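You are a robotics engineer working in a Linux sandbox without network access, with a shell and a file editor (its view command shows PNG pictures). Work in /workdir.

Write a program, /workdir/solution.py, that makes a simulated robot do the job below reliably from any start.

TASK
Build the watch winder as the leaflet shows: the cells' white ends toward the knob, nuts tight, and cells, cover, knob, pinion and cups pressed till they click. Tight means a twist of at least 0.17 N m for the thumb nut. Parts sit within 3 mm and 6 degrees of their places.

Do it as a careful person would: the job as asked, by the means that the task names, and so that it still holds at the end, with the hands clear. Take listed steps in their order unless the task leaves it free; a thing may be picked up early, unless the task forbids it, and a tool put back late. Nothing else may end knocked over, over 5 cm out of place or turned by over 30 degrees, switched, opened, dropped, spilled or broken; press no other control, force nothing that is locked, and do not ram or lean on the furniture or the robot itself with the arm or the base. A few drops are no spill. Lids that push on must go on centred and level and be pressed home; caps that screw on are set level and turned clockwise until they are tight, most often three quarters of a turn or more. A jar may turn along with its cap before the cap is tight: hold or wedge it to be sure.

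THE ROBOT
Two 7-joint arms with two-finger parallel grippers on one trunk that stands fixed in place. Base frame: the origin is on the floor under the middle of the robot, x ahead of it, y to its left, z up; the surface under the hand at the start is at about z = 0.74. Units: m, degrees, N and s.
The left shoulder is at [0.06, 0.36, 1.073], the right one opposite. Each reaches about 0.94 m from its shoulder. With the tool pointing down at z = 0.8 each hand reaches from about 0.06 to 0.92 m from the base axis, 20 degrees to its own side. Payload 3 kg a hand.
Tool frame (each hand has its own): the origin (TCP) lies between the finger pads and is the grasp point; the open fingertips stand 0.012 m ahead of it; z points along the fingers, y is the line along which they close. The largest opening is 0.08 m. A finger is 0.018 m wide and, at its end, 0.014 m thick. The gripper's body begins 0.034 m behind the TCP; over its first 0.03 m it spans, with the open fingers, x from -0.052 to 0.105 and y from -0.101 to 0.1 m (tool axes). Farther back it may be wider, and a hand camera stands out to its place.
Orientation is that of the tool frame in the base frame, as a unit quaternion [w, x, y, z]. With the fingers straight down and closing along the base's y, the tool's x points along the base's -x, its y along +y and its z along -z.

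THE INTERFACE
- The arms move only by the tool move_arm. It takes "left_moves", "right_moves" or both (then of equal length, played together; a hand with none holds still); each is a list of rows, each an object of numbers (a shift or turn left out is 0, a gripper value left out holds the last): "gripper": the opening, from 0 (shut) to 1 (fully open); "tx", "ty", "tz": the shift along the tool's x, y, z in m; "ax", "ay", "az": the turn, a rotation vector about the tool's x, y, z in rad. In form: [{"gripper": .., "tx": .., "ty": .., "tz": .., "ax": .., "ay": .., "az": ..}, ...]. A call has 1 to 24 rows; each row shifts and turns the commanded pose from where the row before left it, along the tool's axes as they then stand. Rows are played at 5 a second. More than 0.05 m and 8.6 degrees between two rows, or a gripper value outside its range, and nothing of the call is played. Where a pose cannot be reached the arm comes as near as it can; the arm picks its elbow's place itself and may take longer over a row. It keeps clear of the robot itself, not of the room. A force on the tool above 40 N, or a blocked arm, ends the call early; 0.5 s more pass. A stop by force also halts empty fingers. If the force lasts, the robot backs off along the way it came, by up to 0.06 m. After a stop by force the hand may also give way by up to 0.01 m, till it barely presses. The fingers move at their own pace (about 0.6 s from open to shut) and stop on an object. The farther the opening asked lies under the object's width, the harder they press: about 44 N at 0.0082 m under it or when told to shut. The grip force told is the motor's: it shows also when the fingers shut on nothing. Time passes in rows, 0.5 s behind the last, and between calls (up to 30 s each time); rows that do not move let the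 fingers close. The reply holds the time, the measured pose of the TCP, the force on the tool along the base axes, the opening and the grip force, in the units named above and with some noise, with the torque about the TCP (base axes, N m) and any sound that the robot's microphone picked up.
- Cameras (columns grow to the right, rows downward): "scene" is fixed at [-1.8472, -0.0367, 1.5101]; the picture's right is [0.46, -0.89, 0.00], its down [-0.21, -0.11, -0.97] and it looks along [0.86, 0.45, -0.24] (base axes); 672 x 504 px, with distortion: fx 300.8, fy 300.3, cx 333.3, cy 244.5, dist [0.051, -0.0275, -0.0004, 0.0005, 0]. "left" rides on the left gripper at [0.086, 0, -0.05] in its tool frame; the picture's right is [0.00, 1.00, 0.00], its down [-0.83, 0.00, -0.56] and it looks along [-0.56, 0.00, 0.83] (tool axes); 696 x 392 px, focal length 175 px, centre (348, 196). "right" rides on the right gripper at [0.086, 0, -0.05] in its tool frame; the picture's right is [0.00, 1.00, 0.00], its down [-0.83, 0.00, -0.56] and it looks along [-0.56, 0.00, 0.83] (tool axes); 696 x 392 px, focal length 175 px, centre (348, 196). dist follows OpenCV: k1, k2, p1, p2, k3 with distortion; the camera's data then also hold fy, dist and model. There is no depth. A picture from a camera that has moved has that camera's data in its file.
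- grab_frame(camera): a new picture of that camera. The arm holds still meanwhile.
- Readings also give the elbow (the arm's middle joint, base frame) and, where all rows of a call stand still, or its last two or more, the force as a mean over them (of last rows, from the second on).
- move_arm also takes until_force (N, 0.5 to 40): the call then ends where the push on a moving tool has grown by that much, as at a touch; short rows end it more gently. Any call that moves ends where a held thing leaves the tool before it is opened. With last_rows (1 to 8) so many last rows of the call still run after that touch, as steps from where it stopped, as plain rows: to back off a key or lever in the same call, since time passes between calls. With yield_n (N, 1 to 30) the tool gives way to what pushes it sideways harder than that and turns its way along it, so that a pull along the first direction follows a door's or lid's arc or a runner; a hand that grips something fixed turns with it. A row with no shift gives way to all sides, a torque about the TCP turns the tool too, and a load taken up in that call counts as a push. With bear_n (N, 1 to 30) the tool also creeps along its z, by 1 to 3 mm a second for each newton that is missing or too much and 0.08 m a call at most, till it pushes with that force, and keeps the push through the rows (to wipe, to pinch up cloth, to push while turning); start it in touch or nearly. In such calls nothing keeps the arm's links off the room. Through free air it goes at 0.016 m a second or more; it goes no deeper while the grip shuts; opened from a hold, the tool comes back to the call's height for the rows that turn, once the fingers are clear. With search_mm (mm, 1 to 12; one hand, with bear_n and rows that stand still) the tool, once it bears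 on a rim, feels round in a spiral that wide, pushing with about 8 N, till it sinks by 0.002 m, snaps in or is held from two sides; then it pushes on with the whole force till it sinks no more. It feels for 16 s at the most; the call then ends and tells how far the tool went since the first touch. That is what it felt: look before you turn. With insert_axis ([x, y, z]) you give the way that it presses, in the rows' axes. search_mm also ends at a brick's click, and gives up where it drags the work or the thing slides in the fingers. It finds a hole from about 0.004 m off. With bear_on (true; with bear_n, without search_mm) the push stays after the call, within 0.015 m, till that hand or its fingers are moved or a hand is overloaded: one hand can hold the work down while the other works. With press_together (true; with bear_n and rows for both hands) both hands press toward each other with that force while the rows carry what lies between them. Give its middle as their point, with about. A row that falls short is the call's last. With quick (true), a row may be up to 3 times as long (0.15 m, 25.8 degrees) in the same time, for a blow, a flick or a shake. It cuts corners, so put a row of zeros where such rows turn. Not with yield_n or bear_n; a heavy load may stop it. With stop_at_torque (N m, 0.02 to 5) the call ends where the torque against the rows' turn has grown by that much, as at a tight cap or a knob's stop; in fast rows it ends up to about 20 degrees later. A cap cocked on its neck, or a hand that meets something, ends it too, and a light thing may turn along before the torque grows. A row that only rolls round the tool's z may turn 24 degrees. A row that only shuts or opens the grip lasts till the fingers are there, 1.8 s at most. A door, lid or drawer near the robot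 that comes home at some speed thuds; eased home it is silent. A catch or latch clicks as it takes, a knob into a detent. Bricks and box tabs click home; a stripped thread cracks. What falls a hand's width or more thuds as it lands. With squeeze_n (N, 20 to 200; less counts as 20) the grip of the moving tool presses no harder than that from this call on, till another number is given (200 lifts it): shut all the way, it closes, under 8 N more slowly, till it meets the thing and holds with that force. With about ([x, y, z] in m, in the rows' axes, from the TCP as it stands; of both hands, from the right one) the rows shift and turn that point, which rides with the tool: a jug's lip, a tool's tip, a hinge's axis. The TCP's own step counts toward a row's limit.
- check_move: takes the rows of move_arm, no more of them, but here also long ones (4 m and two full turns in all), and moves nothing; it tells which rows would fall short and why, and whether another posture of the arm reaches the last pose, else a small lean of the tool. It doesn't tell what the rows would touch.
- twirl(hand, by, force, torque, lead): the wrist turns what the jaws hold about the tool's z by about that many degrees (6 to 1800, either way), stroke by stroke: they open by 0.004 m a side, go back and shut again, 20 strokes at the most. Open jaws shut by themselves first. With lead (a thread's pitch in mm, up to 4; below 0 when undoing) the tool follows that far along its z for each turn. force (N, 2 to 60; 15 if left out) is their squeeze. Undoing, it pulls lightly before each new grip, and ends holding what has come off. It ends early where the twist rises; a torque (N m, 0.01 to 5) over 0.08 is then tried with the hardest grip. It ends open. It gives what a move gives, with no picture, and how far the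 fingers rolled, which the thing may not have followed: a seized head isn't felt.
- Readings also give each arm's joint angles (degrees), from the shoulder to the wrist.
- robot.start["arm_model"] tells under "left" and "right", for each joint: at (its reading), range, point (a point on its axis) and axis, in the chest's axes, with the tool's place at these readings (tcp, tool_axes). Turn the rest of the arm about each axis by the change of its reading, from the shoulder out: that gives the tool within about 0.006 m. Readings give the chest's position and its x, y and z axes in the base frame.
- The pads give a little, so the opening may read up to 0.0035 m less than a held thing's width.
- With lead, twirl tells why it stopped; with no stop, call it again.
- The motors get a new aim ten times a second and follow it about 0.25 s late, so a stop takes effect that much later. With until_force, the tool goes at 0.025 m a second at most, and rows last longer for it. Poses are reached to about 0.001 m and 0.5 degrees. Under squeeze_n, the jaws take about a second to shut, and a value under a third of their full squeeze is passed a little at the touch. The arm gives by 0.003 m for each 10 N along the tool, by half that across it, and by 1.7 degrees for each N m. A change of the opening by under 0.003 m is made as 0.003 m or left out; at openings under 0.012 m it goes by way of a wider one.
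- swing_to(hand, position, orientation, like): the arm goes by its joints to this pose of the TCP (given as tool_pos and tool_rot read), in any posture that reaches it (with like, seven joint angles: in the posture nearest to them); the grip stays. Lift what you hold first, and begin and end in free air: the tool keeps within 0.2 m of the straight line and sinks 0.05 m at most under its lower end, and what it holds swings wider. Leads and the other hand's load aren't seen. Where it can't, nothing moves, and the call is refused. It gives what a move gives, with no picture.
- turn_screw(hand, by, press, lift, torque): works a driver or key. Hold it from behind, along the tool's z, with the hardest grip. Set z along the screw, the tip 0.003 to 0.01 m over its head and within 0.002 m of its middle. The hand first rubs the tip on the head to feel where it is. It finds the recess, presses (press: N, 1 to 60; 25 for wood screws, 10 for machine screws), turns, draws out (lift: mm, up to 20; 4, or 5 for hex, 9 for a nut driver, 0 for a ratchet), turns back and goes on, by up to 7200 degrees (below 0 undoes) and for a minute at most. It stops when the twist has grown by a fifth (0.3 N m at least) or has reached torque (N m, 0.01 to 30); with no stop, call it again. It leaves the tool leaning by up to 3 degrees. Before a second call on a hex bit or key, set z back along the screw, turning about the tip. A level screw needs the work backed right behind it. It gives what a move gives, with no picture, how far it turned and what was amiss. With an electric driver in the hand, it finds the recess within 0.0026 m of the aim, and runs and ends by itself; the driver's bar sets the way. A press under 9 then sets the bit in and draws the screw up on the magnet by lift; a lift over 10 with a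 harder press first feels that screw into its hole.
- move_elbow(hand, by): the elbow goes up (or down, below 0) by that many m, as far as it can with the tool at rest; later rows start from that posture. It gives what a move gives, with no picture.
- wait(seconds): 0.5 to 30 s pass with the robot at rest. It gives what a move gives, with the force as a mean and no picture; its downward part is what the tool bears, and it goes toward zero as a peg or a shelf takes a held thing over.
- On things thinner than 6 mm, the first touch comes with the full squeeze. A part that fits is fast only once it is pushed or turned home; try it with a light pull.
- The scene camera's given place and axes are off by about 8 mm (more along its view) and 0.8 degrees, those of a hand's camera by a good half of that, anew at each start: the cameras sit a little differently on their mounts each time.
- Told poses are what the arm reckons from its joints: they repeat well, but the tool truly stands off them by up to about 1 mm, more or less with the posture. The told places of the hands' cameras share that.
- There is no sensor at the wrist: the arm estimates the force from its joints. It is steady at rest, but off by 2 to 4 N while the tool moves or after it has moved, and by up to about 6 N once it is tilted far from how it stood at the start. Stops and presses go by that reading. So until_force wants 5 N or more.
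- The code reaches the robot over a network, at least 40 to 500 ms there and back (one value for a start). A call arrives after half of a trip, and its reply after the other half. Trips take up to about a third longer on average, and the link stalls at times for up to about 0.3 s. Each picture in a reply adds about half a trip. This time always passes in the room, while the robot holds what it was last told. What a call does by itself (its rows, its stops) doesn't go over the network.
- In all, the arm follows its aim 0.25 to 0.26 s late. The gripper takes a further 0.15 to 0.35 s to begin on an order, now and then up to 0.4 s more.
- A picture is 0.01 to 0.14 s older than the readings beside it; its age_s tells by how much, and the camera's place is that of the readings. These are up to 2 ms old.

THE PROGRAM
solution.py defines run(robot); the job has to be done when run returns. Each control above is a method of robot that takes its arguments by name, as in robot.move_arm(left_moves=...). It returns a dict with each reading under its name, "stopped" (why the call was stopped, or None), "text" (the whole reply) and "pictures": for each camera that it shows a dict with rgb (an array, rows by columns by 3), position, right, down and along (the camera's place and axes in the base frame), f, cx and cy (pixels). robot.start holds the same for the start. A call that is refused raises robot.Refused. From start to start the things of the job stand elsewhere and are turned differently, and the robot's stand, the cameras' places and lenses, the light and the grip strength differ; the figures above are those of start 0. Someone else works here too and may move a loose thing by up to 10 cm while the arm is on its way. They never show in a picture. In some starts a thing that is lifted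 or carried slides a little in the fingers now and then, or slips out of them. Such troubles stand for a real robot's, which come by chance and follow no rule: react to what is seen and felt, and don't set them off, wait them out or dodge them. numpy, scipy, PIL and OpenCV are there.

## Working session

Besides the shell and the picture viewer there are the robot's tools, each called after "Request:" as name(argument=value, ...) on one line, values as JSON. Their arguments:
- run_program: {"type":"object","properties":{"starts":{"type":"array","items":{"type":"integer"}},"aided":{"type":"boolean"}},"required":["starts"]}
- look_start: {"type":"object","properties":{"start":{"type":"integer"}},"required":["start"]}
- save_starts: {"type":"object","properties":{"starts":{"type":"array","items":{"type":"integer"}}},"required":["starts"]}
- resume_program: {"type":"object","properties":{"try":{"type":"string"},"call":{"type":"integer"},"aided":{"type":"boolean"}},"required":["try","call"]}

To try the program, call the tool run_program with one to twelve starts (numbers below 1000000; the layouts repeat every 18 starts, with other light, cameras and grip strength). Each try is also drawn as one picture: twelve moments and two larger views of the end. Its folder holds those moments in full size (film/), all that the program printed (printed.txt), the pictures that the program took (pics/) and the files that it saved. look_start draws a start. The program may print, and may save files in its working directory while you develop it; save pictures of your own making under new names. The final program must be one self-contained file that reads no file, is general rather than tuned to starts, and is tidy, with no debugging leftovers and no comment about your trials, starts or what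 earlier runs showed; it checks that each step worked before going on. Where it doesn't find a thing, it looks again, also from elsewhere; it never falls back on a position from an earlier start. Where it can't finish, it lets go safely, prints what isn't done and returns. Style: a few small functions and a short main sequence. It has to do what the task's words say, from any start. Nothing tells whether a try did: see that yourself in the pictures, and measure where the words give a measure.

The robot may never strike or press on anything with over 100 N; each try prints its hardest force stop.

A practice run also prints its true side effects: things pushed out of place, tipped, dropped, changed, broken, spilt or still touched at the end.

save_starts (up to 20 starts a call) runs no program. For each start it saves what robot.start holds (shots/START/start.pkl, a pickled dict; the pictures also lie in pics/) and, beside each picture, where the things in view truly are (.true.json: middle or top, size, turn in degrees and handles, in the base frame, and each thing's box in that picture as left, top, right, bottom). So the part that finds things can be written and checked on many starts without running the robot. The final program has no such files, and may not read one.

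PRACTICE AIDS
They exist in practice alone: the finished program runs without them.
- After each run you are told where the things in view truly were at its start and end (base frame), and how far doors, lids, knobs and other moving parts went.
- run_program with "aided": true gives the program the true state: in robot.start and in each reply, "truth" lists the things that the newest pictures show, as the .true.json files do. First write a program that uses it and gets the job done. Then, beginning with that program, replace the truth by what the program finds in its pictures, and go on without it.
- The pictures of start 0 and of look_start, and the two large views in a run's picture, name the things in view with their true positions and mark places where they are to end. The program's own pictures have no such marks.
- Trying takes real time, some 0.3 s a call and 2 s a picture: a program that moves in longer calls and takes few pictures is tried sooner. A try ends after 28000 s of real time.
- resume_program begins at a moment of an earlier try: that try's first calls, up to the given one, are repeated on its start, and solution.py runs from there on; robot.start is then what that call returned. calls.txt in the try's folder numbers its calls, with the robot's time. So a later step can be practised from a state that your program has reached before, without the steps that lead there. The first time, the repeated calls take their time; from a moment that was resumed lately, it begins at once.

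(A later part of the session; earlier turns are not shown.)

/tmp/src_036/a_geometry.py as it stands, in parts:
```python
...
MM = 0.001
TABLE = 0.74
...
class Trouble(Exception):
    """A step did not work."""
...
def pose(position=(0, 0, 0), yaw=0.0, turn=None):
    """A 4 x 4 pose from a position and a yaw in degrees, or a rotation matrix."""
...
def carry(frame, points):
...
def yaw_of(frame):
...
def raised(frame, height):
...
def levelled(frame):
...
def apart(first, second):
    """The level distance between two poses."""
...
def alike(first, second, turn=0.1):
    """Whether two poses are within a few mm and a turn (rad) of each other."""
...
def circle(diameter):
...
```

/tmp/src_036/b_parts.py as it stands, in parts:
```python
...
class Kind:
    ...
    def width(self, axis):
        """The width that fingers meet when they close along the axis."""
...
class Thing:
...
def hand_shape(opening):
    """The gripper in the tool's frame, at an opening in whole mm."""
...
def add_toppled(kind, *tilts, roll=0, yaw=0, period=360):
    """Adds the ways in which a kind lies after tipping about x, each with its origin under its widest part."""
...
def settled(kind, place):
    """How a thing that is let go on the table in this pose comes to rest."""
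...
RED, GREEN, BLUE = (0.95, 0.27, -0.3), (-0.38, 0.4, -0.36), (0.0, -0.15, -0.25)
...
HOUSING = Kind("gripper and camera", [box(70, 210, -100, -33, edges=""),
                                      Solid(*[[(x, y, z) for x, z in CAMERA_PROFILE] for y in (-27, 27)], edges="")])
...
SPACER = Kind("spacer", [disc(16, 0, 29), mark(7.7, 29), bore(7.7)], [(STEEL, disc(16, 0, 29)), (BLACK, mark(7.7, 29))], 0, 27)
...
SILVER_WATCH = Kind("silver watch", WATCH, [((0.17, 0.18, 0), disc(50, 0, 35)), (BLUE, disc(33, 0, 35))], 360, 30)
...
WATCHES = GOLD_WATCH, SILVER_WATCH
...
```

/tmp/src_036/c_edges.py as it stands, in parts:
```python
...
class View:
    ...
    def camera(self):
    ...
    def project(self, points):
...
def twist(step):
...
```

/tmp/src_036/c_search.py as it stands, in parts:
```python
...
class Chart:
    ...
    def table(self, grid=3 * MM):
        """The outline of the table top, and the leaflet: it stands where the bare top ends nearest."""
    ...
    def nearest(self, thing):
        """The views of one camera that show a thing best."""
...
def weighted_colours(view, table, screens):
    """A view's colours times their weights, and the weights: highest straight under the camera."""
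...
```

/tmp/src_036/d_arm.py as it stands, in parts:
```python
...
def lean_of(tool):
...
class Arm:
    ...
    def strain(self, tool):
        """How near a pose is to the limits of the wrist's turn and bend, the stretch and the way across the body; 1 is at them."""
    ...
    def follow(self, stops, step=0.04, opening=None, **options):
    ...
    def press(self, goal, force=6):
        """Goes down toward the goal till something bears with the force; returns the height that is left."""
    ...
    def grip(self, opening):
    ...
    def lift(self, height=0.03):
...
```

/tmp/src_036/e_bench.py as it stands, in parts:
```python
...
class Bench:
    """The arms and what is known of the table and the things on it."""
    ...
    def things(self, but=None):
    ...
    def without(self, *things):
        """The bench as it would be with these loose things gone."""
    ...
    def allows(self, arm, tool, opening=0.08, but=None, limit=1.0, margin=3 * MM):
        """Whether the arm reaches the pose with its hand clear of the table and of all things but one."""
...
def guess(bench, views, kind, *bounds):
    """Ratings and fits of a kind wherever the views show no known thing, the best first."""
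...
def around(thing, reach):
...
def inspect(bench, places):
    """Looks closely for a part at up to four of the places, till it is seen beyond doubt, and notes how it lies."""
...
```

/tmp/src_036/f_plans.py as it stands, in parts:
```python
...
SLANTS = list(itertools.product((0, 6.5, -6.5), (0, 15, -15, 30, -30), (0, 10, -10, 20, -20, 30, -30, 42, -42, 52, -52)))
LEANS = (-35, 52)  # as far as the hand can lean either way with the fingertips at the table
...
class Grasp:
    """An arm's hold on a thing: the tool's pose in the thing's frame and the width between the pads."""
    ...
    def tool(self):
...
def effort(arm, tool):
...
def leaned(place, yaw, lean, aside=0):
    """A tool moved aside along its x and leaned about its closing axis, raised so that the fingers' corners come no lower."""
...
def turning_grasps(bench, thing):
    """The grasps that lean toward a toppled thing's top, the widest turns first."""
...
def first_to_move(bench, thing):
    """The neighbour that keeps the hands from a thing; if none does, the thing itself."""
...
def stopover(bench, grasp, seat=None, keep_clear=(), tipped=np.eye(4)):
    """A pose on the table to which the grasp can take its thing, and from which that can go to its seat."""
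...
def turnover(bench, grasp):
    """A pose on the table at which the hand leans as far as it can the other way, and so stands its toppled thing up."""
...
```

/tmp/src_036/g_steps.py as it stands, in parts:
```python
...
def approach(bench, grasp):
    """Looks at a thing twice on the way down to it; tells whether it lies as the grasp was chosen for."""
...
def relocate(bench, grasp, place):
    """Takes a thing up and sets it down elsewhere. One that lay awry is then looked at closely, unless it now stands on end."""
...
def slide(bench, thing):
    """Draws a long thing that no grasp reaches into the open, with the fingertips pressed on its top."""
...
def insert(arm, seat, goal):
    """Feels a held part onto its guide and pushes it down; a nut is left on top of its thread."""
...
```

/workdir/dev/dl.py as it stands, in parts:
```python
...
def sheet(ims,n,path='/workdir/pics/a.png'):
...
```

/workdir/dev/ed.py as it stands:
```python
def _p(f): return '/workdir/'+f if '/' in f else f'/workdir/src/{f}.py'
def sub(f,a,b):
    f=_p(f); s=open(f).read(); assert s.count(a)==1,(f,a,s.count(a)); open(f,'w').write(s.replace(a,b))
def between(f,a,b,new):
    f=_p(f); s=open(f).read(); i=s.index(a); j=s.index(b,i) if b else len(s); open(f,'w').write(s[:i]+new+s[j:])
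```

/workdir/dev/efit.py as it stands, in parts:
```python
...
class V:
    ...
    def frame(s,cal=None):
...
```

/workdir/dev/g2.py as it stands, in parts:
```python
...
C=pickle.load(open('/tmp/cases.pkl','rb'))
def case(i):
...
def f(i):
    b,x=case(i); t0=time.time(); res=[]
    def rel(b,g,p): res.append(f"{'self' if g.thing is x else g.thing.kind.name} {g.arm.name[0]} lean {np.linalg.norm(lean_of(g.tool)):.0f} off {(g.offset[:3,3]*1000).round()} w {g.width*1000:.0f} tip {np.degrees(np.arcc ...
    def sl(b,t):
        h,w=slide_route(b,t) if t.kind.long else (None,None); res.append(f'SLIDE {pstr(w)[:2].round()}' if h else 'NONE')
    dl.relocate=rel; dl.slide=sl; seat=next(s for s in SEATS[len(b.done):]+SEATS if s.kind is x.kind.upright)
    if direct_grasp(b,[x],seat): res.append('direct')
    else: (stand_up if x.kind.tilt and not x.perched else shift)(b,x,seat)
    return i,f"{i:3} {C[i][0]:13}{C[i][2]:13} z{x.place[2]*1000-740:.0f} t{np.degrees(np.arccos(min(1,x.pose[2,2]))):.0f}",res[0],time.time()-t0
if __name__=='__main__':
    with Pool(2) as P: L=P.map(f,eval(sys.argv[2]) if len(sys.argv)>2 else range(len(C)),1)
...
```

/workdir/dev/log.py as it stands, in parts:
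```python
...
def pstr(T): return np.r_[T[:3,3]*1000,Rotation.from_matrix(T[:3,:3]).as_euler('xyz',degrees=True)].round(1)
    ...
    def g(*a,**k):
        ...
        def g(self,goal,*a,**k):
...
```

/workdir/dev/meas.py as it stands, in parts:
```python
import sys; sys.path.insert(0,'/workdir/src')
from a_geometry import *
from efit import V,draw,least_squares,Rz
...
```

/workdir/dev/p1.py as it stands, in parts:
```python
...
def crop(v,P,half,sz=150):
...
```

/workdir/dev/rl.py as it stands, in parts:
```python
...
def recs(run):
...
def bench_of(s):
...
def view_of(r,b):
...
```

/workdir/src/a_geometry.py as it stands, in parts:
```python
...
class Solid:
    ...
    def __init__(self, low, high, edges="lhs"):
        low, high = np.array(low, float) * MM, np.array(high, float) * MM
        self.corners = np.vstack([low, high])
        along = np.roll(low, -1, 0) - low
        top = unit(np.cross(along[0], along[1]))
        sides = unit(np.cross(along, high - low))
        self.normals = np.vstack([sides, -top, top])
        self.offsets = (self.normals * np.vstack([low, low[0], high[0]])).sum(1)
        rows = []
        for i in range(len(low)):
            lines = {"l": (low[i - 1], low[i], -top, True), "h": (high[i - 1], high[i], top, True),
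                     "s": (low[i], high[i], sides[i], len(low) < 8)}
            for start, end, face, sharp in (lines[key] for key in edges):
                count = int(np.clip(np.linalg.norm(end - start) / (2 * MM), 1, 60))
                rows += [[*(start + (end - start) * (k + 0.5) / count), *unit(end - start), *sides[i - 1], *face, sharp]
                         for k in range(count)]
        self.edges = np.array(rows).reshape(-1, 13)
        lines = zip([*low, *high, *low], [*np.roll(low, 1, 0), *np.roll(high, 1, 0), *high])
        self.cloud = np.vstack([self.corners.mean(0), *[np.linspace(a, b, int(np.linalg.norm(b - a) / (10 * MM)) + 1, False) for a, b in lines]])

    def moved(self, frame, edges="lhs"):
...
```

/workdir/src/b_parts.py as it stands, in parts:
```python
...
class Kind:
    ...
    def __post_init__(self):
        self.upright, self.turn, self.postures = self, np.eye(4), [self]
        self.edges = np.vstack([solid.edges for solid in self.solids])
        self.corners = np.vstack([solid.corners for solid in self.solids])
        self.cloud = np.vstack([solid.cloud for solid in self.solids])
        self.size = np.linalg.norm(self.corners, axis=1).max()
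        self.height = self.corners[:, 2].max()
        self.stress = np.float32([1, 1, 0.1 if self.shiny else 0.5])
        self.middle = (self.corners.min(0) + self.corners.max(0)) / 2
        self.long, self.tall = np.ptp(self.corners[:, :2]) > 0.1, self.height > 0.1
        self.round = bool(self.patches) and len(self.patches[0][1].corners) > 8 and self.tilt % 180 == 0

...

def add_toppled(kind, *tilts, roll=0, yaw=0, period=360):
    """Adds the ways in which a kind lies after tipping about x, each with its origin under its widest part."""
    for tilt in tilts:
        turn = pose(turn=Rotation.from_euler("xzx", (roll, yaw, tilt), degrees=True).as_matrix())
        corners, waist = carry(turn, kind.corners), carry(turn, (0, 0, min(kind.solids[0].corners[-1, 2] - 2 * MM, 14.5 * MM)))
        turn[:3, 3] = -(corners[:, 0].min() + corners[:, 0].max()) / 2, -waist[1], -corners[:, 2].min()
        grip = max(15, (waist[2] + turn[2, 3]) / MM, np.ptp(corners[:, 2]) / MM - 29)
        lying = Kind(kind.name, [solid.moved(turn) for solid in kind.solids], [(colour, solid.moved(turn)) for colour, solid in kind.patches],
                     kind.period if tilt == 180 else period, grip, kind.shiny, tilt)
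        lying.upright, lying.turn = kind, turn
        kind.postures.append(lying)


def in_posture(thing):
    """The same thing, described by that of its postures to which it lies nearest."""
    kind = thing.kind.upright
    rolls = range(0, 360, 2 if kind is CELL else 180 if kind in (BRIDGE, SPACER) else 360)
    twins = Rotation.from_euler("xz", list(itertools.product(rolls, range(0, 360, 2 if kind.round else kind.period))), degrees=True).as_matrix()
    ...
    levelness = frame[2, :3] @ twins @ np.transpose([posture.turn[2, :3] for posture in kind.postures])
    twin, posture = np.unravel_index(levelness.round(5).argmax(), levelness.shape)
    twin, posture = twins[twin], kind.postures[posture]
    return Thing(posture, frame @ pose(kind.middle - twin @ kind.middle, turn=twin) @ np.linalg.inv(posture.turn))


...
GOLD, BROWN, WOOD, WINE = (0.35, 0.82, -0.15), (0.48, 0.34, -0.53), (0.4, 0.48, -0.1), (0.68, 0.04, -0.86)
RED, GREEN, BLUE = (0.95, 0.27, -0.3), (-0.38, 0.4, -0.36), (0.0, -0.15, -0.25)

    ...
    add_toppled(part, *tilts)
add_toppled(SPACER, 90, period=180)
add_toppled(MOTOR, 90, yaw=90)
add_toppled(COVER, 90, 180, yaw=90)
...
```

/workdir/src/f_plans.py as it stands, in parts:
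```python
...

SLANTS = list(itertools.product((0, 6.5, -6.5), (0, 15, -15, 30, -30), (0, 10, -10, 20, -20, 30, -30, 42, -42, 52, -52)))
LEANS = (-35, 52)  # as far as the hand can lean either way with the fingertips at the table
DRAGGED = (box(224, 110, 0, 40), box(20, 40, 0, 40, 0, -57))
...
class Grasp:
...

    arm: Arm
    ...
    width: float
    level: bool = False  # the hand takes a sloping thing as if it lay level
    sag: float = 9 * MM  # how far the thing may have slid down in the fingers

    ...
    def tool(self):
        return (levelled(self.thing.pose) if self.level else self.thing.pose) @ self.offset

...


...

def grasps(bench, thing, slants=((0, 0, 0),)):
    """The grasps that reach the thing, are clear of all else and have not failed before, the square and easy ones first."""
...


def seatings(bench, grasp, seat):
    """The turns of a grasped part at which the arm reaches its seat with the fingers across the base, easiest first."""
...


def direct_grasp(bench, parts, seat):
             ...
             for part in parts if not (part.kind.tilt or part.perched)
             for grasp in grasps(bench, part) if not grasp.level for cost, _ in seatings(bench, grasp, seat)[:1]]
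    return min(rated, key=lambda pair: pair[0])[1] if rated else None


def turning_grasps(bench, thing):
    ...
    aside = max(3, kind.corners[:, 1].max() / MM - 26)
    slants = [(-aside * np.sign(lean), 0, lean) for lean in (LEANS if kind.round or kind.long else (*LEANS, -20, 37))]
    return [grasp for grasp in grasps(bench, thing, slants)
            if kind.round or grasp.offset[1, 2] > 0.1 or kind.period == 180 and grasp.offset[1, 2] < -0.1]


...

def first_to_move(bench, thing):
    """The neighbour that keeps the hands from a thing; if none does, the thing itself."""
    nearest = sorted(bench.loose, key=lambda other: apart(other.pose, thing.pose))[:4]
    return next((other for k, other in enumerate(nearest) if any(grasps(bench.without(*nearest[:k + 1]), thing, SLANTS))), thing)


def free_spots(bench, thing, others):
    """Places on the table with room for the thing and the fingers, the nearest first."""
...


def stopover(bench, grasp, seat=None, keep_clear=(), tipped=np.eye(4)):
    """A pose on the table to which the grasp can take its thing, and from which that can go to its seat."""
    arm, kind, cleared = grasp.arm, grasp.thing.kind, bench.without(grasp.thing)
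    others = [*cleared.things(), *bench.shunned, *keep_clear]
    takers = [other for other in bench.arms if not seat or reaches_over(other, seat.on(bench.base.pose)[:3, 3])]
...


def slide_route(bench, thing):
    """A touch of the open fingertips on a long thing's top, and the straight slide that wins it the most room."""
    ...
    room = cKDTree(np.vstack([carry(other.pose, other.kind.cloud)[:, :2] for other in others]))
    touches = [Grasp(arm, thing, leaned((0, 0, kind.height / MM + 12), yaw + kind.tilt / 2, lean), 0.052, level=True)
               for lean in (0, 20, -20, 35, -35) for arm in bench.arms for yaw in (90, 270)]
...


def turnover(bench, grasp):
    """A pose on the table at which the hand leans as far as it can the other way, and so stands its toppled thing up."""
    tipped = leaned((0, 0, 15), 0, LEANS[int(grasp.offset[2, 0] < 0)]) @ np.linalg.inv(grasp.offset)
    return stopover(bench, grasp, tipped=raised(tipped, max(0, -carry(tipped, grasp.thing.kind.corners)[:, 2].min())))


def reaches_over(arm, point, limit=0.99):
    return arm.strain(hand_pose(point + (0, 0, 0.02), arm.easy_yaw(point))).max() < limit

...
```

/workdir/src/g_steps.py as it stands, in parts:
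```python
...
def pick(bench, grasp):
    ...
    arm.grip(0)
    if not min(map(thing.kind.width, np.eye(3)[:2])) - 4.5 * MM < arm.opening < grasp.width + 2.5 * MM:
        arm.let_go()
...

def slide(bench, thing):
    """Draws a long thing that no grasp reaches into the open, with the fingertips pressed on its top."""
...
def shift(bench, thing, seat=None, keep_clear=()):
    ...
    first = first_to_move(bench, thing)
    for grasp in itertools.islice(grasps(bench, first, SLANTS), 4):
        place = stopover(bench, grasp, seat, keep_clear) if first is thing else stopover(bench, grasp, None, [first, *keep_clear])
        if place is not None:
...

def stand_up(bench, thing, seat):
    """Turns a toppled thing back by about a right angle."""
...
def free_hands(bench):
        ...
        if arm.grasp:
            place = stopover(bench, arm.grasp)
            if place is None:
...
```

```bash
cd /workdir/dev; python3 - <<'E'
from ed import *
sub('a_geometry','''        lines = zip([*low, *high, *low], [*np.roll(low, 1, 0), *np.roll(high, 1, 0), *high])
        self.cloud = np.vstack([self.corners.mean(0), *[np.linspace(a, b, int(np.linalg.norm(b - a) / (10 * MM)) + 1, False) for a, b in lines]])
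''','''        self.cloud, self.wires = np.vstack([self.corners.mean(0), self.wire_frame(10 * MM)]), self.wire_frame(1.5 * MM)

    def wire_frame(self, spacing):
        low, high = np.split(self.corners, 2)
        lines = zip([*low, *high, *low], [*np.roll(low, 1, 0), *np.roll(high, 1, 0), *high])
        return np.vstack([np.linspace(a, b, int(np.linalg.norm(b - a) / spacing) + 1, False) for a, b in lines])
''')
sub('b_parts','''        self.cloud = np.vstack([solid.cloud for solid in self.solids])
''','''        self.cloud = np.vstack([solid.cloud for solid in self.solids])
        self.wires = np.vstack([solid.wires for solid in self.solids])
''')
sub('b_parts','''    twin, posture = np.unravel_index(levelness.round(5).argmax(), levelness.shape)
''','''    levelness -= 1e-3 * abs(frame[2, :3] @ twins[:, :, :1])
    twin, posture = np.unravel_index(levelness.round(5).argmax(), levelness.shape)
''')
sub('f_plans','''SLANTS = list(itertools.product((0, 6.5, -6.5), (0, 15, -15, 30, -30), (0, 10, -10, 20, -20, 30, -30, 42, -42, 52, -52)))
''','''SLANTS = sorted(itertools.product((0, 2, 4, 6, 8, 11, 14), (0, 3, -3, 6, -6), (0, 10, -10, 20, -20, 30, -30, 42, -42, 52, -52)),
                key=lambda slant: np.abs(slant) @ (1, 1, 0.035))  # mm up, mm aside and degrees of lean from the usual grasp
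''')
sub('f_plans','''    level: bool = False  # the hand takes a sloping thing as if it lay level
''','')
sub('f_plans','(levelled(self.thing.pose) if self.level else self.thing.pose) @ self.offset','self.thing.pose @ self.offset')
between('f_plans','def grasps(','def seatings','''def usable(bench, thing, holds, margin=3 * MM):
    """The grasps by these offsets and widths that are in reach and clear of all else and have not failed before, easiest first."""
    for grasp in sorted((Grasp(arm, thing, *hold) for hold in holds for arm in bench.arms), key=lambda grasp: effort(grasp.arm, grasp.tool)):
        if (grasp.width < 0.065 and not any(alike(grasp.tool, tool, 0.4) for tool in bench.failed)
                and bench.allows(grasp.arm, grasp.tool, grasp.width + 10 * MM, but=thing, margin=margin)
                and not Thing(HOUSING, grasp.tool).touches(thing, 3 * MM)):
            yield grasp


def grasps(bench, thing, aside=0, lean=0):
    """The usual grasps of a thing, square to its sides."""
    kind = thing.kind
    offsets = [leaned((0, 0, kind.grip), yaw, lean, aside) for yaw in range(0, 360, 15 if kind.round else 90)]
    return usable(bench, thing, [(offset, kind.width(offset[:3, 1])) for offset in offsets])


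def pinch(kind, offset):
    """The offset centred between the sides that the pads would meet, and their distance, if they lie opposite and well on the pads."""
    points = carry(np.linalg.inv(offset), kind.wires)
    inside = 9 * MM - abs(points[:, ::2] - (0, 3 * MM)).max(1)
    met, points = points[inside > -1 * MM, 1], points[inside > 2.5 * MM]
    if len(points):
        first, second = (points[abs(points[:, 1] - side) < 0.6 * MM, ::2] for side in (met.min(), met.max()))
        if (np.linalg.norm(first[:, None] - second, axis=2) < 0.12 * np.ptp(met)).any() and np.ptp(met) > 8 * MM:
            return offset @ pose((0, (met.min() + met.max()) / 2, 0)), np.ptp(met)
    return None


def pinches(bench, thing):
    """Any grasps that lift a thing, however it lies: first the usual ones, then those with less hold and less room."""
    anchor = thing.pose @ pose((0, 0, thing.kind.grip * MM))
    frames = np.linalg.inv(thing.pose) @ ([anchor, levelled(anchor)] if thing.pose[2, 2] < 0.999 else [anchor])
    for rise, aside, lean in SLANTS:
        holds = [pinch(thing.kind, frame @ leaned((0, 0, rise), yaw, lean, aside)) for frame in frames for yaw in range(0, 360, 15)]
        for grasp in usable(bench, thing, filter(None, holds), (1 if rise or aside else 3) * MM):
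            if not Thing(hand_shape(round(grasp.width / MM) + 10), grasp.tool).touches(thing, 0):
                yield grasp


''')
sub('f_plans','for grasp in grasps(bench, part) if not grasp.level for cost','for grasp in grasps(bench, part) for cost')
between('f_plans','    slants = [(-aside','            if kind.round or grasp','''    leans = LEANS if kind.round or kind.long else (*LEANS, -20, 37)
    return [grasp for lean in leans for grasp in grasps(bench, thing, -aside * np.sign(lean), lean)
''')
sub('f_plans','any(grasps(bench.without(*nearest[:k + 1]), thing, SLANTS))','any(pinches(bench.without(*nearest[:k + 1]), thing))')
sub('f_plans','''keep_clear=(), tipped=np.eye(4)):
    """A pose on the table to which the grasp can take its thing, and from which that can go to its seat."""
    arm, kind, cleared = grasp.arm, grasp.thing.kind, bench.without(grasp.thing)
''','''keep_clear=(), hand=None):
    """A pose on the table to which the grasp can take its thing, level or with the hand as given, and from which that can go to its seat."""
    arm, kind, cleared = grasp.arm, grasp.thing.kind, bench.without(grasp.thing)
    tipped = np.eye(4) if hand is None else hand @ np.linalg.inv(grasp.offset)
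    tipped = raised(tipped, max(0, -carry(tipped, kind.corners)[:, 2].min()))
''')
between('f_plans','    tipped = leaned((0, 0, 15)','def reaches_over','''    return stopover(bench, grasp, hand=leaned((0, 0, 15), 0, LEANS[int(grasp.offset[2, 0] < 0)]))


def landing(bench, grasp, seat=None, keep_clear=()):
    """A stopover; a thing that the hand cannot turn level is set down as it was taken up."""
    place = stopover(bench, grasp, seat, keep_clear)
    return stopover(bench, grasp, None, keep_clear, pose((0, 0, 15 * MM), turn=grasp.tool[:3, :3])) if place is None and grasp.thing.perched else place


''')
sub('f_plans','''leaned((0, 0, kind.height / MM + 12), yaw + kind.tilt / 2, lean), 0.052, level=True)''','''level @ leaned((0, 0, kind.height / MM + 12), yaw + kind.tilt / 2, lean), 0.052)''')
sub('f_plans','''    touches = [Grasp''','''    level = np.linalg.inv(thing.pose) @ levelled(thing.pose)
    touches = [Grasp''')
sub('g_steps','grasps(bench, first, SLANTS)','pinches(bench, first)')
sub('g_steps','place = stopover(bench, grasp, seat, keep_clear) if first is thing else stopover(bench, grasp, None, [first, *keep_clear])','place = landing(bench, grasp, seat, keep_clear) if first is thing else landing(bench, grasp, None, [first, *keep_clear])')
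sub('g_steps','place = stopover(bench, arm.grasp)','place = landing(bench, arm.grasp)')
E
export OMP_NUM_THREADS=1 OPENBLAS_NUM_THREADS=1; time timeout 570 python3 g2.py /tmp/g_new.pkl
```

```text
 35 032_9:507    bridge        z1 t0 SLIDE [111. 178.] 9s
 49 033_17:322   bridge        z0 t0 SLIDE [-59.   8.] 7s
 59 033_3:513    cover         z0 t0 SLIDE [-28.  35.] 8s
 73 033_9:470    cover         z0 t0 SLIDE [-60.  -7.] 10s
 76 034_0:265    cover         z0 t1 SLIDE [43. 61.] 9s
 80 034_0:463    bridge        z14 t0 SLIDE [ -57. -233.] 8s
 96 034_1:752    bridge        z8 t4 SLIDE [-3. 45.] 14s
103 034_10:272   cover#4       z0 t0 cover l lean 10 off [-0. -1. 96.] w 28 tip 0 2s
117 034_15:370   cover         z1 t0 motor r lean 10 off [ 0.  0. 31.] w 24 tip 0 2s
122 034_15:793   bridge        z0 t0 SLIDE [  13. -149.] 7s
135 034_2:630    bridge        z0 t0 SLIDE [  13. -149.] 7s
147 034_4:613    bridge        z0 t0 SLIDE [ 37. 161.] 6s
160 034_6:593    cover#3       z-2 t16 SLIDE [  1. -90.] 13s
161 034_9:140    cover         z1 t0 SLIDE [-2. 30.] 9s
168 034_9:533    cover#3       z0 t1 cover l lean 10 off [ 0. -1. 96.] w 28 tip 0 4s
179 035_103:424  large gear#1  z0 t0 NONE 9s
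198 036_114:720  bridge        z-0 t0 SLIDE [ 4. 30.] 8s
199 036_114:1273 bridge        z0 t0 SLIDE [ 8. 59.] 8s
215 036_118:564  large gear#1  z0 t0 NONE 12s
216 036_118:671  large gear#1  z0 t0 NONE 12s
217 036_118:742  large gear#1  z0 t0 NONE 12s
230 036_119:1140 bridge        z22 t1 NONE 7s
239 036_121:239  cover         z22 t1 SLIDE [-157.  220.] 10s
244 036_121:631  large gear#1  z-1 t1 NONE 9s
252 036_122:1029 bridge        z42 t6 SLIDE [ -2. 195.] 17s
254 036_123:298  pinion        z0 t0 NONE 14s
real	2m21.857s
user	4m37.910s
sys	0m0.183s
```

```bash
cd /workdir/dev; cat > g3.py <<'E'
from g2 import *
import collections
def plan(b,x,extra=(),g=0.0013,half=0.19):
    n=int(2*half/g); im=np.full((n,n,3),60,np.uint8); f=lambda p:np.int32((np.c_[x.place[1]-p[:,1],x.place[0]-p[:,0]]+half)/g)
    for t in [*b.things(),*extra]:
        for s in t.kind.solids: cv2.polylines(im,[cv2.convexHull(f(carry(t.pose,s.corners)))],True,(0,255,255) if t is x else (255,128,255) if t in extra else (0,255,0))
    return im
if __name__=='__main__':
  ims=[]
  for i in eval(sys.argv[1]):
    b,x=case(i); why=collections.Counter(); al=Bench.allows
    def allows(self,arm,tool,opening=0.08,but=None,limit=1.0,margin=0.003):
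        hand=[Thing(k,tool) for k in(hand_shape(round(opening/MM)),HOUSING)]; fi,ho=(carry(tool,p.kind.corners)[:,2].min()-TABLE for p in hand)
        if arm.strain(tool).max()>=limit: return False
        r=('table',) if fi<-0.001 or ho<0.0025 else tuple(sorted({t.kind.name+('H' if hand[1].touches(t,margin) else 'F') for t in self.things(but) if any(p.touches(t,margin) for p in hand)}))
        why[r]+=1; return not r
    Bench.allows=allows; g=next(pinches(b,x),None); Bench.allows=al
    print(i,C[i][0],C[i][2],bool(g),pstr(np.linalg.inv(b.base.pose)@x.pose).round(),[(k,v) for k,v in why.most_common() if len(k)<2][:6])
    ims.append(plan(b,x,[Thing(hand_shape(round(g.width*1000)+10),g.tool)] if g else [])); cv2.putText(ims[-1],str(i),(4,14),0,0.5,(255,255,255))
  sheet(ims,4)
E
export OMP_NUM_THREADS=1 OPENBLAS_NUM_THREADS=1; time timeout 570 python3 g3.py 215,244,254,239,252,230,191,206
```

```text
215 036_118:564 large gear#1 False [-135.   11.    0.    0.    0.   31.] [(('baseH',), 1441), (('baseF',), 215), (('table',), 172)]
244 036_121:631 large gear#1 False [ 127.   70.   -1.   -1.   -0. -114.] [(('table',), 50), (('baseH',), 14)]
254 036_123:298 pinion False [-56.  63.   0.   0.   0.   5.] [(('baseH',), 2008), (('table',), 378), (('baseF',), 265)]
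239 036_121:239 cover False [-104.   46.   22.    1.   -0. -157.] [(('baseF',), 175)]
252 036_122:1029 bridge False [-11. -16.  42.  -6.  -0.  -2.] []
230 036_119:1140 bridge False [ 0. -6. 22. -1. -0. -0.] [(('table',), 10)]
191 036_112:596 spacer True [87.  2. 23. -0.  0. 93.] [(('baseF',), 510), (('large gearF',), 350), ((), 1)]
206 036_116:725 spacer True [ -55.  -11.   23.   -1.    0. -116.] [(('large gearF',), 35), (('coverF',), 5), ((), 1)]
real	0m31.599s
user	0m30.930s
sys	0m0.208s
```

View /workdir/pics/a.png

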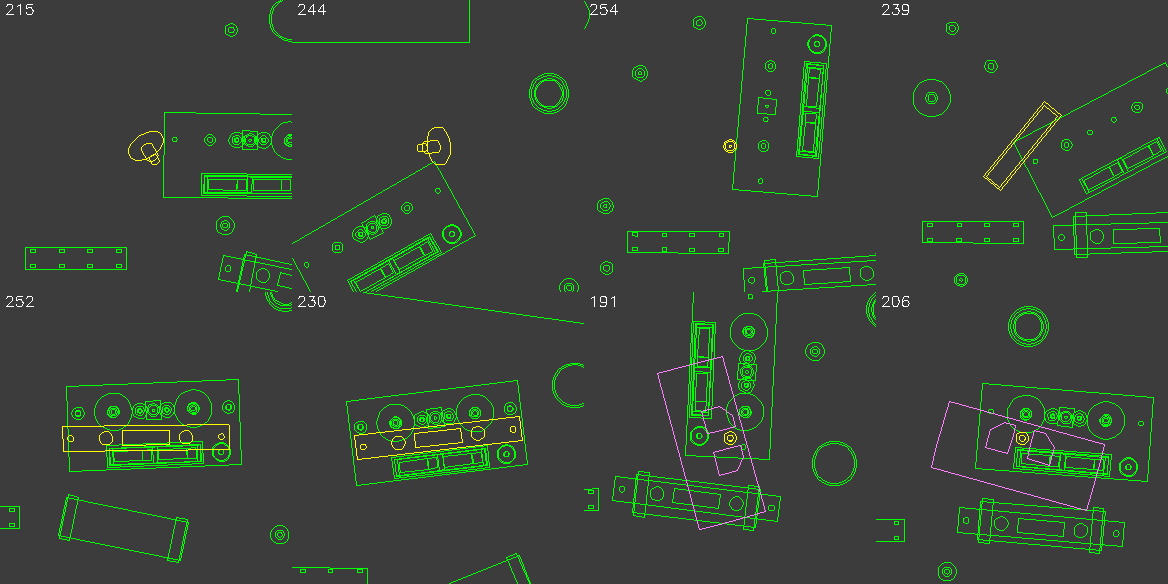

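```bash
cd /workdir/dev; python3 - <<'E'
from ed import *
between('f_plans','SLANTS = sorted','LEANS = ','')
between('f_plans','def pinch(','def seatings','''def pinch(kind, offset, slack=0.6 * MM):
    """The offset centred between the sides that the pads would meet, and their distance, if they lie opposite and well on the pads."""
    points = carry(np.linalg.inv(offset), kind.wires)
    inside = 9 * MM - abs(points[:, ::2] - (0, 3 * MM)).max(1)
    met, points = points[inside > -1 * MM, 1], points[inside > 2.5 * MM]
    if len(points):
        first, second = (points[abs(points[:, 1] - side) < slack, ::2] for side in (met.min(), met.max()))
        if (np.linalg.norm(first[:, None] - second, axis=2) < 0.12 * np.ptp(met)).any() and np.ptp(met) > 8 * MM:
            return [(offset @ pose((0, (met.min() + met.max()) / 2, 0)), np.ptp(met))]
    return []


def pinches(bench, thing, utmost=1.0):
    """Any grasps that lift a thing, however it lies: the usual ones at growing leans, then random ones with ever less hold and room."""
    kind, chance = thing.kind, np.random.default_rng(bench.surveys)
    for lean in (0, 10, -10, 20, -20, 30, -30, 42, -42, 52, -52):
        yield from (grasp for grasp in grasps(bench, thing, 0, lean) if pinch(kind, grasp.offset))
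    anchor = np.linalg.inv(thing.pose) @ levelled(thing.pose @ pose((0, 0, kind.grip * MM)))
    for daring in np.sqrt(np.arange(0.02, utmost ** 2, 5e-5)):
        yaw, lean, aside, rise, roll = chance.uniform(-1, 1, 5) * (180, 52, daring * (6 + kind.size / 3 / MM), daring * 14, daring * 0.25)
        offset = anchor @ leaned((0, 0, abs(rise)), yaw, lean, aside) @ twist((0, 0, 0, roll, 0, 0))
        for grasp in usable(bench, thing, pinch(kind, offset, (0.6 + 2 * daring ** 4) * MM), (2 - 2 * daring) * MM):
            if not Thing(hand_shape(round(grasp.width / MM) + 10), grasp.tool).touches(thing, 0):
                yield grasp


''')
between('f_plans','    return next((other for k, other','def free_spots','''    return next((other for utmost in (0.4, 1) for k, other in enumerate(nearest)
                 if any(pinches(bench.without(*nearest[:k + 1]), thing, utmost)) and any(pinches(bench, other, utmost))), thing)


''')
sub('g_steps','if not min(map(thing.kind.width, np.eye(3)[:2])) - 4.5 * MM < arm.opening','if not max(grasp.width - 8.5 * MM, 6.5 * MM) < arm.opening')
sub('dev/g2.py',"tip {np","roll {np.degrees(g.tool[2,1]):.0f} tip {np")
E
export OMP_NUM_THREADS=1 OPENBLAS_NUM_THREADS=1; time timeout 570 python3 g2.py /tmp/g_new.pkl 1,34,35,38,49,59,63,73,74,76,80,96,99,117,118,122,147,160,161,191,198,201,206,215,216,217,230,231,239,244,252,254
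```

```text
  1 032_10:233   cover         z0 t0 self l lean 7 off [-3.  0. 23.] w 29 roll 1 tip 0 0s
 34 032_6:302    small gear#2  z0 t0 self l lean 9 off [ 0.  1. 21.] w 20 roll 3 tip 0 7s
 35 032_9:507    bridge        z1 t0 SLIDE [111. 178.] 20s
 38 033_0:464    cover         z8 t8 self l lean 24 off [ 5.  0. 26.] w 29 roll -4 tip 0 1s
 49 033_17:322   bridge        z0 t0 SLIDE [-59.   8.] 18s
 59 033_3:513    cover         z0 t0 SLIDE [-28.  35.] 22s
 63 033_5:505    cover         z0 t0 self r lean 14 off [ 3.  0. 24.] w 28 roll -1 tip 0 0s
 73 033_9:470    cover         z0 t0 SLIDE [-60.  -7.] 23s
 74 034_0:168    cover         z1 t1 self r lean 26 off [-7. -0. 29.] w 29 roll 2 tip 0 5s
 76 034_0:265    cover         z0 t1 self r lean 23 off [ 4. -1. 28.] w 29 roll 5 tip 0 4s
 80 034_0:463    bridge        z14 t0 cover l lean 1 off [ 0.  0. 20.] w 28 roll 1 tip 0 1s
 96 034_1:752    bridge        z8 t4 SLIDE [-3. 45.] 19s
 99 034_10:111   cover#2       z4 t11 self r lean 18 off [  0. -18.  22.] w 31 roll -9 tip 0 8s
117 034_15:370   cover         z1 t0 motor r lean 10 off [ 0.  0. 31.] w 24 roll 0 tip 0 1s
118 034_15:482   cover#3       z0 t0 self l lean 26 off [ 0. 13. 27.] w 21 roll -1 tip 0 6s
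122 034_15:793   bridge        z0 t0 self r lean 2 off [-36.  -0.  14.] w 35 roll 2 tip 0 9s
147 034_4:613    bridge        z0 t0 SLIDE [ 37. 161.] 17s
160 034_6:593    cover#3       z-2 t16 SLIDE [  1. -90.] 17s
161 034_9:140    cover         z1 t0 self r lean 33 off [24.  2. 28.] w 31 roll -7 tip 0 12s
191 036_112:596  spacer        z23 t0 self r lean 11 off [-3. -1. 32.] w 16 roll -1 tip 0 4s
198 036_114:720  bridge        z-0 t0 SLIDE [ 4. 30.] 18s
201 036_115:397  small gear    z0 t0 self r lean 23 off [ 1.  0. 22.] w 12 roll -1 tip 0 2s
206 036_116:725  spacer        z23 t1 self l lean 30 off [-0. -0. 30.] w 16 roll -2 tip 0 1s
215 036_118:564  large gear#1  z0 t0 NONE 27s
216 036_118:671  large gear#1  z0 t0 self r lean 28 off [-5. -7. 34.] w 48 roll 9 tip 0 12s
217 036_118:742  large gear#1  z0 t0 self l lean 5 off [-7. -4. 24.] w 39 roll -2 tip 0 7s
230 036_119:1140 bridge        z22 t1 NONE 17s
231 036_120:379  small gear    z23 t2 self l lean 13 off [ 1. -1. 23.] w 12 roll -2 tip 0 2s
239 036_121:239  cover         z22 t1 self l lean 5 off [-11.   0.  22.] w 30 roll 4 tip 0 5s
244 036_121:631  large gear#1  z-1 t1 NONE 23s
252 036_122:1029 bridge        z42 t6 SLIDE [ -2. 195.] 23s
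254 036_123:298  pinion        z0 t0 self r lean 12 off [ 0.  6. 22.] w 12 roll -3 tip 0 16s
real	3m1.656s
user	5m46.924s
sys	0m0.147s
```

```bash
cd /workdir/dev; export OMP_NUM_THREADS=1 OPENBLAS_NUM_THREADS=1; sed -i 's/g=0.0013,half=0.19/g=0.0018,half=0.27/' g3.py; time timeout 570 python3 g3.py 198,49,96,244
```

```text
198 036_114:720 bridge False [  -7.  -92.   -0.    0.   -0. -174.] [(('table',), 82)]
49 033_17:322 bridge False [-50. -85.   0.   0.   0. 177.] [(('baseH',), 68), (('table',), 56), (('baseF',), 3)]
96 034_1:752 bridge False [ 15. -91.   8.  -0.   4. 177.] [(('baseF',), 90), (('baseH',), 35), (('table',), 27), ((), 3)]
244 036_121:631 large gear#1 False [ 127.   70.   -1.   -1.   -0. -114.] [(('baseH',), 83), (('table',), 68)]
real	0m15.804s
user	0m15.438s
sys	0m0.094s
```

View /workdir/pics/a.png

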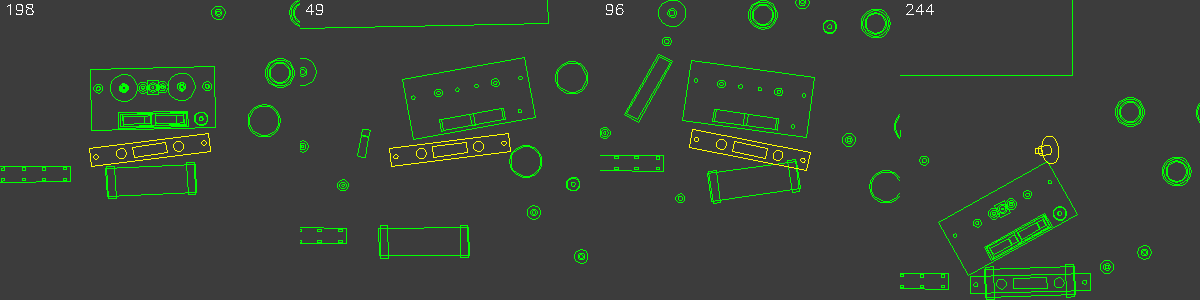

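```bash
cd /workdir/dev; python3 - <<'E'
from ed import *
between('f_plans','def first_to_move','def free_spots','''def first_to_move(bench, thing, utmost):
    """The thing itself if a hand gets at it, else a neighbour that keeps the hands from it, else nothing."""
    nearest = sorted(bench.loose, key=lambda other: apart(other.pose, thing.pose))[:4]
    if any(pinches(bench.without(*nearest), thing, utmost)):
        for k, other in enumerate(nearest):
            if any(pinches(bench.without(*nearest[:k + 1]), thing, utmost)):
                return other
    return None


''')
between('f_plans','def slide_route','def turnover','''def fingertips_on(bench, thing):
    """Touches of the fingertips on a thing's top: set apart on a long one, shut on any other."""
    kind, level = thing.kind, np.linalg.inv(thing.pose) @ levelled(thing.pose)
    top = kind.corners[kind.corners[:, 2] > kind.height - MM].mean(0) / MM + (0, 0, 12)
    return [Grasp(arm, thing, level @ leaned(top, yaw + kind.tilt / 2 * kind.long, lean, aside), 0.052 * kind.long)
            for lean in (0, 20, -20, 35, -35) for aside in (0, 5, -5) for arm in bench.arms for yaw in range(90, 450, 180 if kind.long else 30)]


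def slide_route(bench, thing, gain):
    """A touch on a thing's top, and the ends of the straight slide that wins it the most room and at least the gain."""
    kind, others = thing.kind, bench.things(but=thing)
    room = cKDTree(np.vstack([carry(other.pose, other.kind.cloud)[:, :2] for other in others]))
    touches = [touch for touch in fingertips_on(bench, thing) if bench.allows(touch.arm, touch.tool, touch.width, thing, margin=MM)]
    ways = np.insert(circle(2), 2, 0, 1)[slice(6, None, 12) if kind.tilt % 180 else slice(None)]
    best = room.query(thing.place[:2])[0] + gain, None, None
    for turn, way in itertools.product((0, 6, -6) if kind.long else (0,), ways):
        free, steps = touches, []
        for length in np.arange(0.015, 0.3, 0.015):
            steps.append(levelled(thing.pose) @ pose(yaw=turn) @ pose(way * length) @ np.linalg.inv(levelled(thing.pose)))
            moved = Thing(kind, steps[-1] @ thing.pose)
            free = [touch for touch in free if bench.allows(touch.arm, steps[-1] @ touch.tool, touch.width, thing, margin=MM)]
            if not (free and bench.table.holds(moved.place + (0, 0, 0.01), -0.05)) or any(moved.touches(other, -1.5 * MM) for other in others):
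                break
            rating = min(room.query(moved.place[:2])[0], 0.11) - 0.02 * length - 3 * MM * bool(turn)
            if length > 0.02 and rating > best[0]:
                best = rating, free[0], (steps[0], steps[-1])
    return best[1:]


''')
between('g_steps','def slide(','def stand_up','''def slide(bench, touch, steps):
    """Draws a thing into the open with the fingertips pressed on its top."""
    arm, thing = touch.arm, touch.thing
    if approach(bench, touch):
        bench.loose.remove(thing)
        arm.grip(touch.width)
        arm.press(touch.tool)
        arm.follow([step @ arm.tool for step in steps], step=4 * MM, bear_n=14)
        arm.lift()
        inspect(bench, [Thing(thing.kind, steps[-1] @ thing.pose), thing])


def shift(bench, thing, seat=None, keep_clear=()):
    """Moves a thing to a free place on the table; if no hand gets at it, what is in the way goes first, or it is slid out."""
    for utmost, gain in ((0.5, 0.01), (1, -1)):
        first = first_to_move(bench, thing, utmost)
        for grasp in itertools.islice(pinches(bench, first, utmost), 4 * bool(first)):
            place = landing(bench, grasp, seat, keep_clear) if first is thing else landing(bench, grasp, None, [first, *keep_clear])
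            if place is not None:
                return relocate(bench, grasp, place)
        touch, steps = slide_route(bench, thing, gain)
        if touch:
            return slide(bench, touch, steps)
    bench.loose.remove(thing)
    raise Trouble(f"no hand can bring the {thing.kind.name} nearer")


''')
between('dev/g2.py','    def sl(b,t):','    dl.relocate','''    def sl(b,h,st): res.append(f'SLIDE {((st[1]@x.pose-x.pose)[:2,3]*1000).round()} turn {yaw_of(st[1]):.0f} lean {np.linalg.norm(lean_of(h.tool)):.0f}')
''')
sub('dev/g2.py','    else: (stand_up if x.kind.tilt and not x.perched else shift)(b,x,seat)\n','''    else:
        try: (stand_up if x.kind.tilt and not x.perched else shift)(b,x,seat)
        except Trouble: res.append('NONE')
''')
E
export OMP_NUM_THREADS=1 OPENBLAS_NUM_THREADS=1; time timeout 570 python3 g2.py /tmp/g_new.pkl 34,35,49,59,73,74,76,80,96,99,117,118,122,147,160,161,191,198,201,206,215,216,217,230,231,239,244,252,254
```

```text
 34 032_6:302    small gear#2  z0 t0 self l lean 9 off [ 0.  1. 21.] w 20 roll 3 tip 0 5s
 35 032_9:507    bridge        z1 t0 SLIDE [111. 178.] turn 0 lean 0 19s
 49 033_17:322   bridge        z0 t0 SLIDE [-59.   8.] turn -0 lean 0 7s
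 59 033_3:513    cover         z0 t0 SLIDE [-28.  35.] turn -0 lean 0 5s
 73 033_9:470    cover         z0 t0 SLIDE [-60.  -7.] turn 0 lean 0 18s
 74 034_0:168    cover         z1 t1 self r lean 26 off [-7. -0. 29.] w 29 roll 2 tip 0 2s
 76 034_0:265    cover         z0 t1 self r lean 23 off [ 4. -1. 28.] w 29 roll 5 tip 0 2s
 80 034_0:463    bridge        z14 t0 SLIDE [ -24. -284.] turn -6 lean 20 12s
 96 034_1:752    bridge        z8 t4 SLIDE [  4. 105.] turn -6 lean 0 22s
 99 034_10:111   cover#2       z4 t11 large gear l lean 0 off [ 0.  0. 22.] w 15 roll 0 tip 0 2s
117 034_15:370   cover         z1 t0 motor r lean 10 off [ 0.  0. 31.] w 24 roll 0 tip 0 1s
118 034_15:482   cover#3       z0 t0 cell r lean 10 off [ 0.  0. 14.] w 14 roll 0 tip 0 3s
122 034_15:793   bridge        z0 t0 SLIDE [  13. -149.] turn -0 lean 0 4s
147 034_4:613    bridge        z0 t0 SLIDE [ 37. 161.] turn -0 lean 0 3s
160 034_6:593    cover#3       z-2 t16 SLIDE [  1. -90.] turn -0 lean 0 1s
161 034_9:140    cover         z1 t0 SLIDE [-2. 30.] turn -0 lean 0 10s
191 036_112:596  spacer        z23 t0 self r lean 11 off [-3. -1. 32.] w 16 roll -1 tip 0 4s
198 036_114:720  bridge        z-0 t0 SLIDE [   4. -150.] turn -6 lean 0 31s
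201 036_115:397  small gear    z0 t0 self r lean 23 off [ 1.  0. 22.] w 12 roll -1 tip 0 2s
206 036_116:725  spacer        z23 t1 self l lean 30 off [-0. -0. 30.] w 16 roll -2 tip 0 1s
215 036_118:564  large gear#1  z0 t0 SLIDE [103.  62.] turn 0 lean 0 6s
216 036_118:671  large gear#1  z0 t0 SLIDE [111.  46.] turn -0 lean 0 6s
217 036_118:742  large gear#1  z0 t0 self l lean 5 off [-7. -4. 24.] w 39 roll -2 tip 0 4s
230 036_119:1140 bridge        z22 t1 NONE 4s
231 036_120:379  small gear    z23 t2 self l lean 13 off [ 1. -1. 23.] w 12 roll -2 tip 0 2s
239 036_121:239  cover         z22 t1 SLIDE [-141.  248.] turn -6 lean 0 18s
244 036_121:631  large gear#1  z-1 t1 SLIDE [  6. -60.] turn 0 lean 20 2s
252 036_122:1029 bridge        z42 t6 SLIDE [ 21. 224.] turn -6 lean 0 37s
254 036_123:298  pinion        z0 t0 SLIDE [  0. 255.] turn 0 lean 0 3s
real	2m10.926s
user	3m55.752s
sys	0m0.153s
```

```bash
cd /workdir/dev; python3 - <<'E'
from ed import *
sub('f_plans','if not Thing(hand_shape(round(grasp.width / MM) + 10), grasp.tool).touches(thing, 0):','if not any(Thing(hand_shape(round(grasp.width / MM) + gap), grasp.tool).touches(thing, 0) for gap in (3, 10)):')
sub('f_plans','rating = min(room.query(moved.place[:2])[0], 0.11) - 0.02 * length','rating = min(room.query(moved.place[:2])[0], 0.11 if kind.long else 0.06) - 0.04 * length')
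sub('g_steps','((0.5, 0.01), (1, -1))','((0.5, np.inf if thing.perched else 0.01), (1, -np.inf))')
E
export OMP_NUM_THREADS=1 OPENBLAS_NUM_THREADS=1; time timeout 570 python3 g2.py /tmp/g_new.pkl 96,160,191,198,215,216,217,239,244,252,254; python3 - <<'E'
from p1 import *
R=recs('036_start117'); ims=[]
P=np.array([0.426,-0.242,0.76])
for n in sorted(R):
    if 1140<n<1420:
        b=bench_of(R[n]['state']); v=view_of(R[n],b)
        if v.frames(v.project(P),30) and np.linalg.norm(v.camera[:3,3]-P)<0.32: ims.append(crop(v,P,0.06,160))
print(len(ims)); sheet(ims[:8],8)
E
```

```text
 96 034_1:752    bridge        z8 t4 SLIDE [  4. 105.] turn -6 lean 0 22s
160 034_6:593    cover#3       z-2 t16 SLIDE [  1. -90.] turn -0 lean 0 5s
191 036_112:596  spacer        z23 t0 self r lean 11 off [-3. -1. 32.] w 16 roll -1 tip 0 4s
198 036_114:720  bridge        z-0 t0 SLIDE [   4. -150.] turn -6 lean 0 31s
215 036_118:564  large gear#1  z0 t0 SLIDE [64. 39.] turn 0 lean 0 6s
216 036_118:671  large gear#1  z0 t0 SLIDE [69. 29.] turn -0 lean 0 6s
217 036_118:742  large gear#1  z0 t0 self l lean 5 off [-7. -4. 24.] w 39 roll -2 tip 0 3s
239 036_121:239  cover         z22 t1 self l lean 5 off [-11.   0.  22.] w 30 roll 4 tip 0 21s
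244 036_121:631  large gear#1  z-1 t1 SLIDE [  6. -60.] turn 0 lean 20 2s
252 036_122:1029 bridge        z42 t6 SLIDE [ 21. 224.] turn -6 lean 0 37s
254 036_123:298  pinion        z0 t0 SLIDE [30. 52.] turn 0 lean 0 3s
38
real	1m20.935s
user	2m20.573s
sys	0m0.127s
```

View /workdir/pics/a.png

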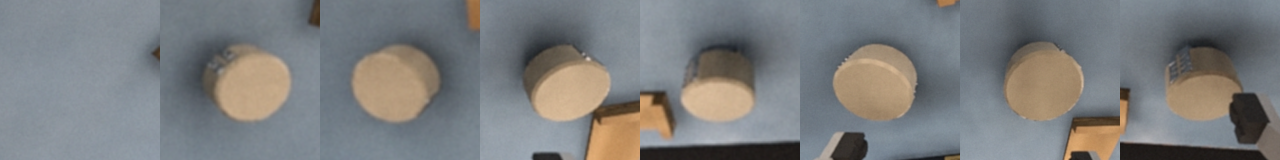

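```bash
cd /workdir/dev; export OMP_NUM_THREADS=1 OPENBLAS_NUM_THREADS=1; python3 - <<'E'
from p1 import *
R=recs('036_start117'); P=np.array([0.426,-0.242,0.777])
for n in [n for n in sorted(R) if 1140<n<1300]:
    b=bench_of(R[n]['state']); v=view_of(R[n],b)
    if v.frames(v.project(P),30) and np.linalg.norm(v.camera[:3,3]-P)<0.25:
        l=weighted_colours(v,None,[]); c,r=np.int32(v.project(P)); print(n,(l[r-2:r+3,c-2:c+3,:3]/l[r-2:r+3,c-2:c+3,3:]).mean((0,1)))
E
python3 - <<'E'
from ed import *
sub('b_parts','''add_toppled(SPACER, 90, period=180)
''','''for part in WATCHES:
    add_toppled(part, 90, 116, 180, colour=CUSHION)
add_toppled(SPACER, 90, period=180)
''')
sub('b_parts','def add_toppled(kind, *tilts, roll=0, yaw=0, period=360):','def add_toppled(kind, *tilts, roll=0, yaw=0, period=360, colour=None):')
sub('b_parts','[(colour, solid.moved(turn)) for colour, solid in kind.patches]','[(colour or paint, solid.moved(turn)) for paint, solid in kind.patches]')
sub('b_parts','RED, GREEN, BLUE = (0.95, 0.27, -0.3), (-0.38, 0.4, -0.36), (0.0, -0.15, -0.25)','RED, GREEN, BLUE, CUSHION = (0.95, 0.27, -0.3), (-0.38, 0.4, -0.36), (0.0, -0.15, -0.25), (0.27, 0.33, 0.1)')
E
```

```text
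1194 [0.2  0.27 0.3 ]
1198 [0.2  0.21 0.33]
1205 [ 0.22  0.27 -0.02]
1209 [0.18 0.32 0.16]
1213 [ 0.21  0.27 -0.13]
1218 [0.21 0.24 0.11]
1222 [0.1  0.31 0.16]
1226 [0.21 0.25 0.01]
1231 [0.23 0.26 0.21]
1235 [0.21 0.24 0.29]
1239 [0.19 0.27 0.09]
1278 [0.2  0.2  0.36]
1286 [0.11 0.07 0.53]
1293 [0.23 0.28 0.09]
1297 [0.23 0.29 0.07]
```

```bash
cd /workdir/dev; export OMP_NUM_THREADS=1 OPENBLAS_NUM_THREADS=1; sed -i 's/(0.27, 0.33, 0.1)/(0.21, 0.27, 0.15)/' ../src/b_parts.py; python3 - <<'E'
from p1 import *
R=recs('036_start117'); P=np.array([0.426,-0.242,0.777])
b=bench_of(R[1194]['state']); S=[view_of(R[n],b) for n in sorted(R) if 1148<n<=1185]; t0=time.time()
for r,x in guess(b,S,SILVER_WATCH)[:4]: print(round(r),x.kind.tilt,pstr(x.pose))
print(time.time()-t0)
V=[view_of(R[n],b) for n in (1205,1209,1213)]
G=guess(b,V,SILVER_WATCH,*around(Thing(SILVER_WATCH,pose(P)),0.045))
for r,x in G[:4]: print(round(r),x.kind.tilt,pstr(x.pose))
for k in SILVER_WATCH.postures[1:]:
    x=Thing(k,pose((0.5,0.2,TABLE),30)); b.loose=[x]; s=f'{k.tilt} grip {k.grip:.0f}: '
    while x.kind.tilt:
        T=turning_grasps(b,x); g,p=next(((g,p) for g in T for p in [turnover(b,g)] if p is not None),(None,None))
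        if not g: s+=f'none of {len(T)}'; break
        s+=f'w{g.width*1000:.0f} -> {np.degrees(np.arccos((p@x.kind.turn)[2,2])):.0f} '; x=settled(x.kind,p); b.loose=[x]
    print(s)
E
```

```text
129 180 [ 425.62 -241.34  740.      0.      0.      0.  ]
14 116 [ 425.73 -240.93  740.      0.      0.     92.41]
12 116 [ 426.05 -242.    740.      0.      0.     48.97]
10 116 [ 425.91 -240.81  740.      0.      0.     69.54]
8.651344299316406
38 180 [ 425.45 -241.17  740.      0.      0.      0.  ]
-24 116 [ 341.23 -331.29  740.      0.      0.    -19.28]
-34 116 [ 341.14 -329.47  740.      0.      0.    -60.  ]
-34 116 [ 341.04 -330.2   740.      0.      0.    -39.58]
90 grip 26: w52 -> 3 
116 grip 28: w52 -> 29 
180 grip 22: w52 -> 93 w52 -> 3 
```

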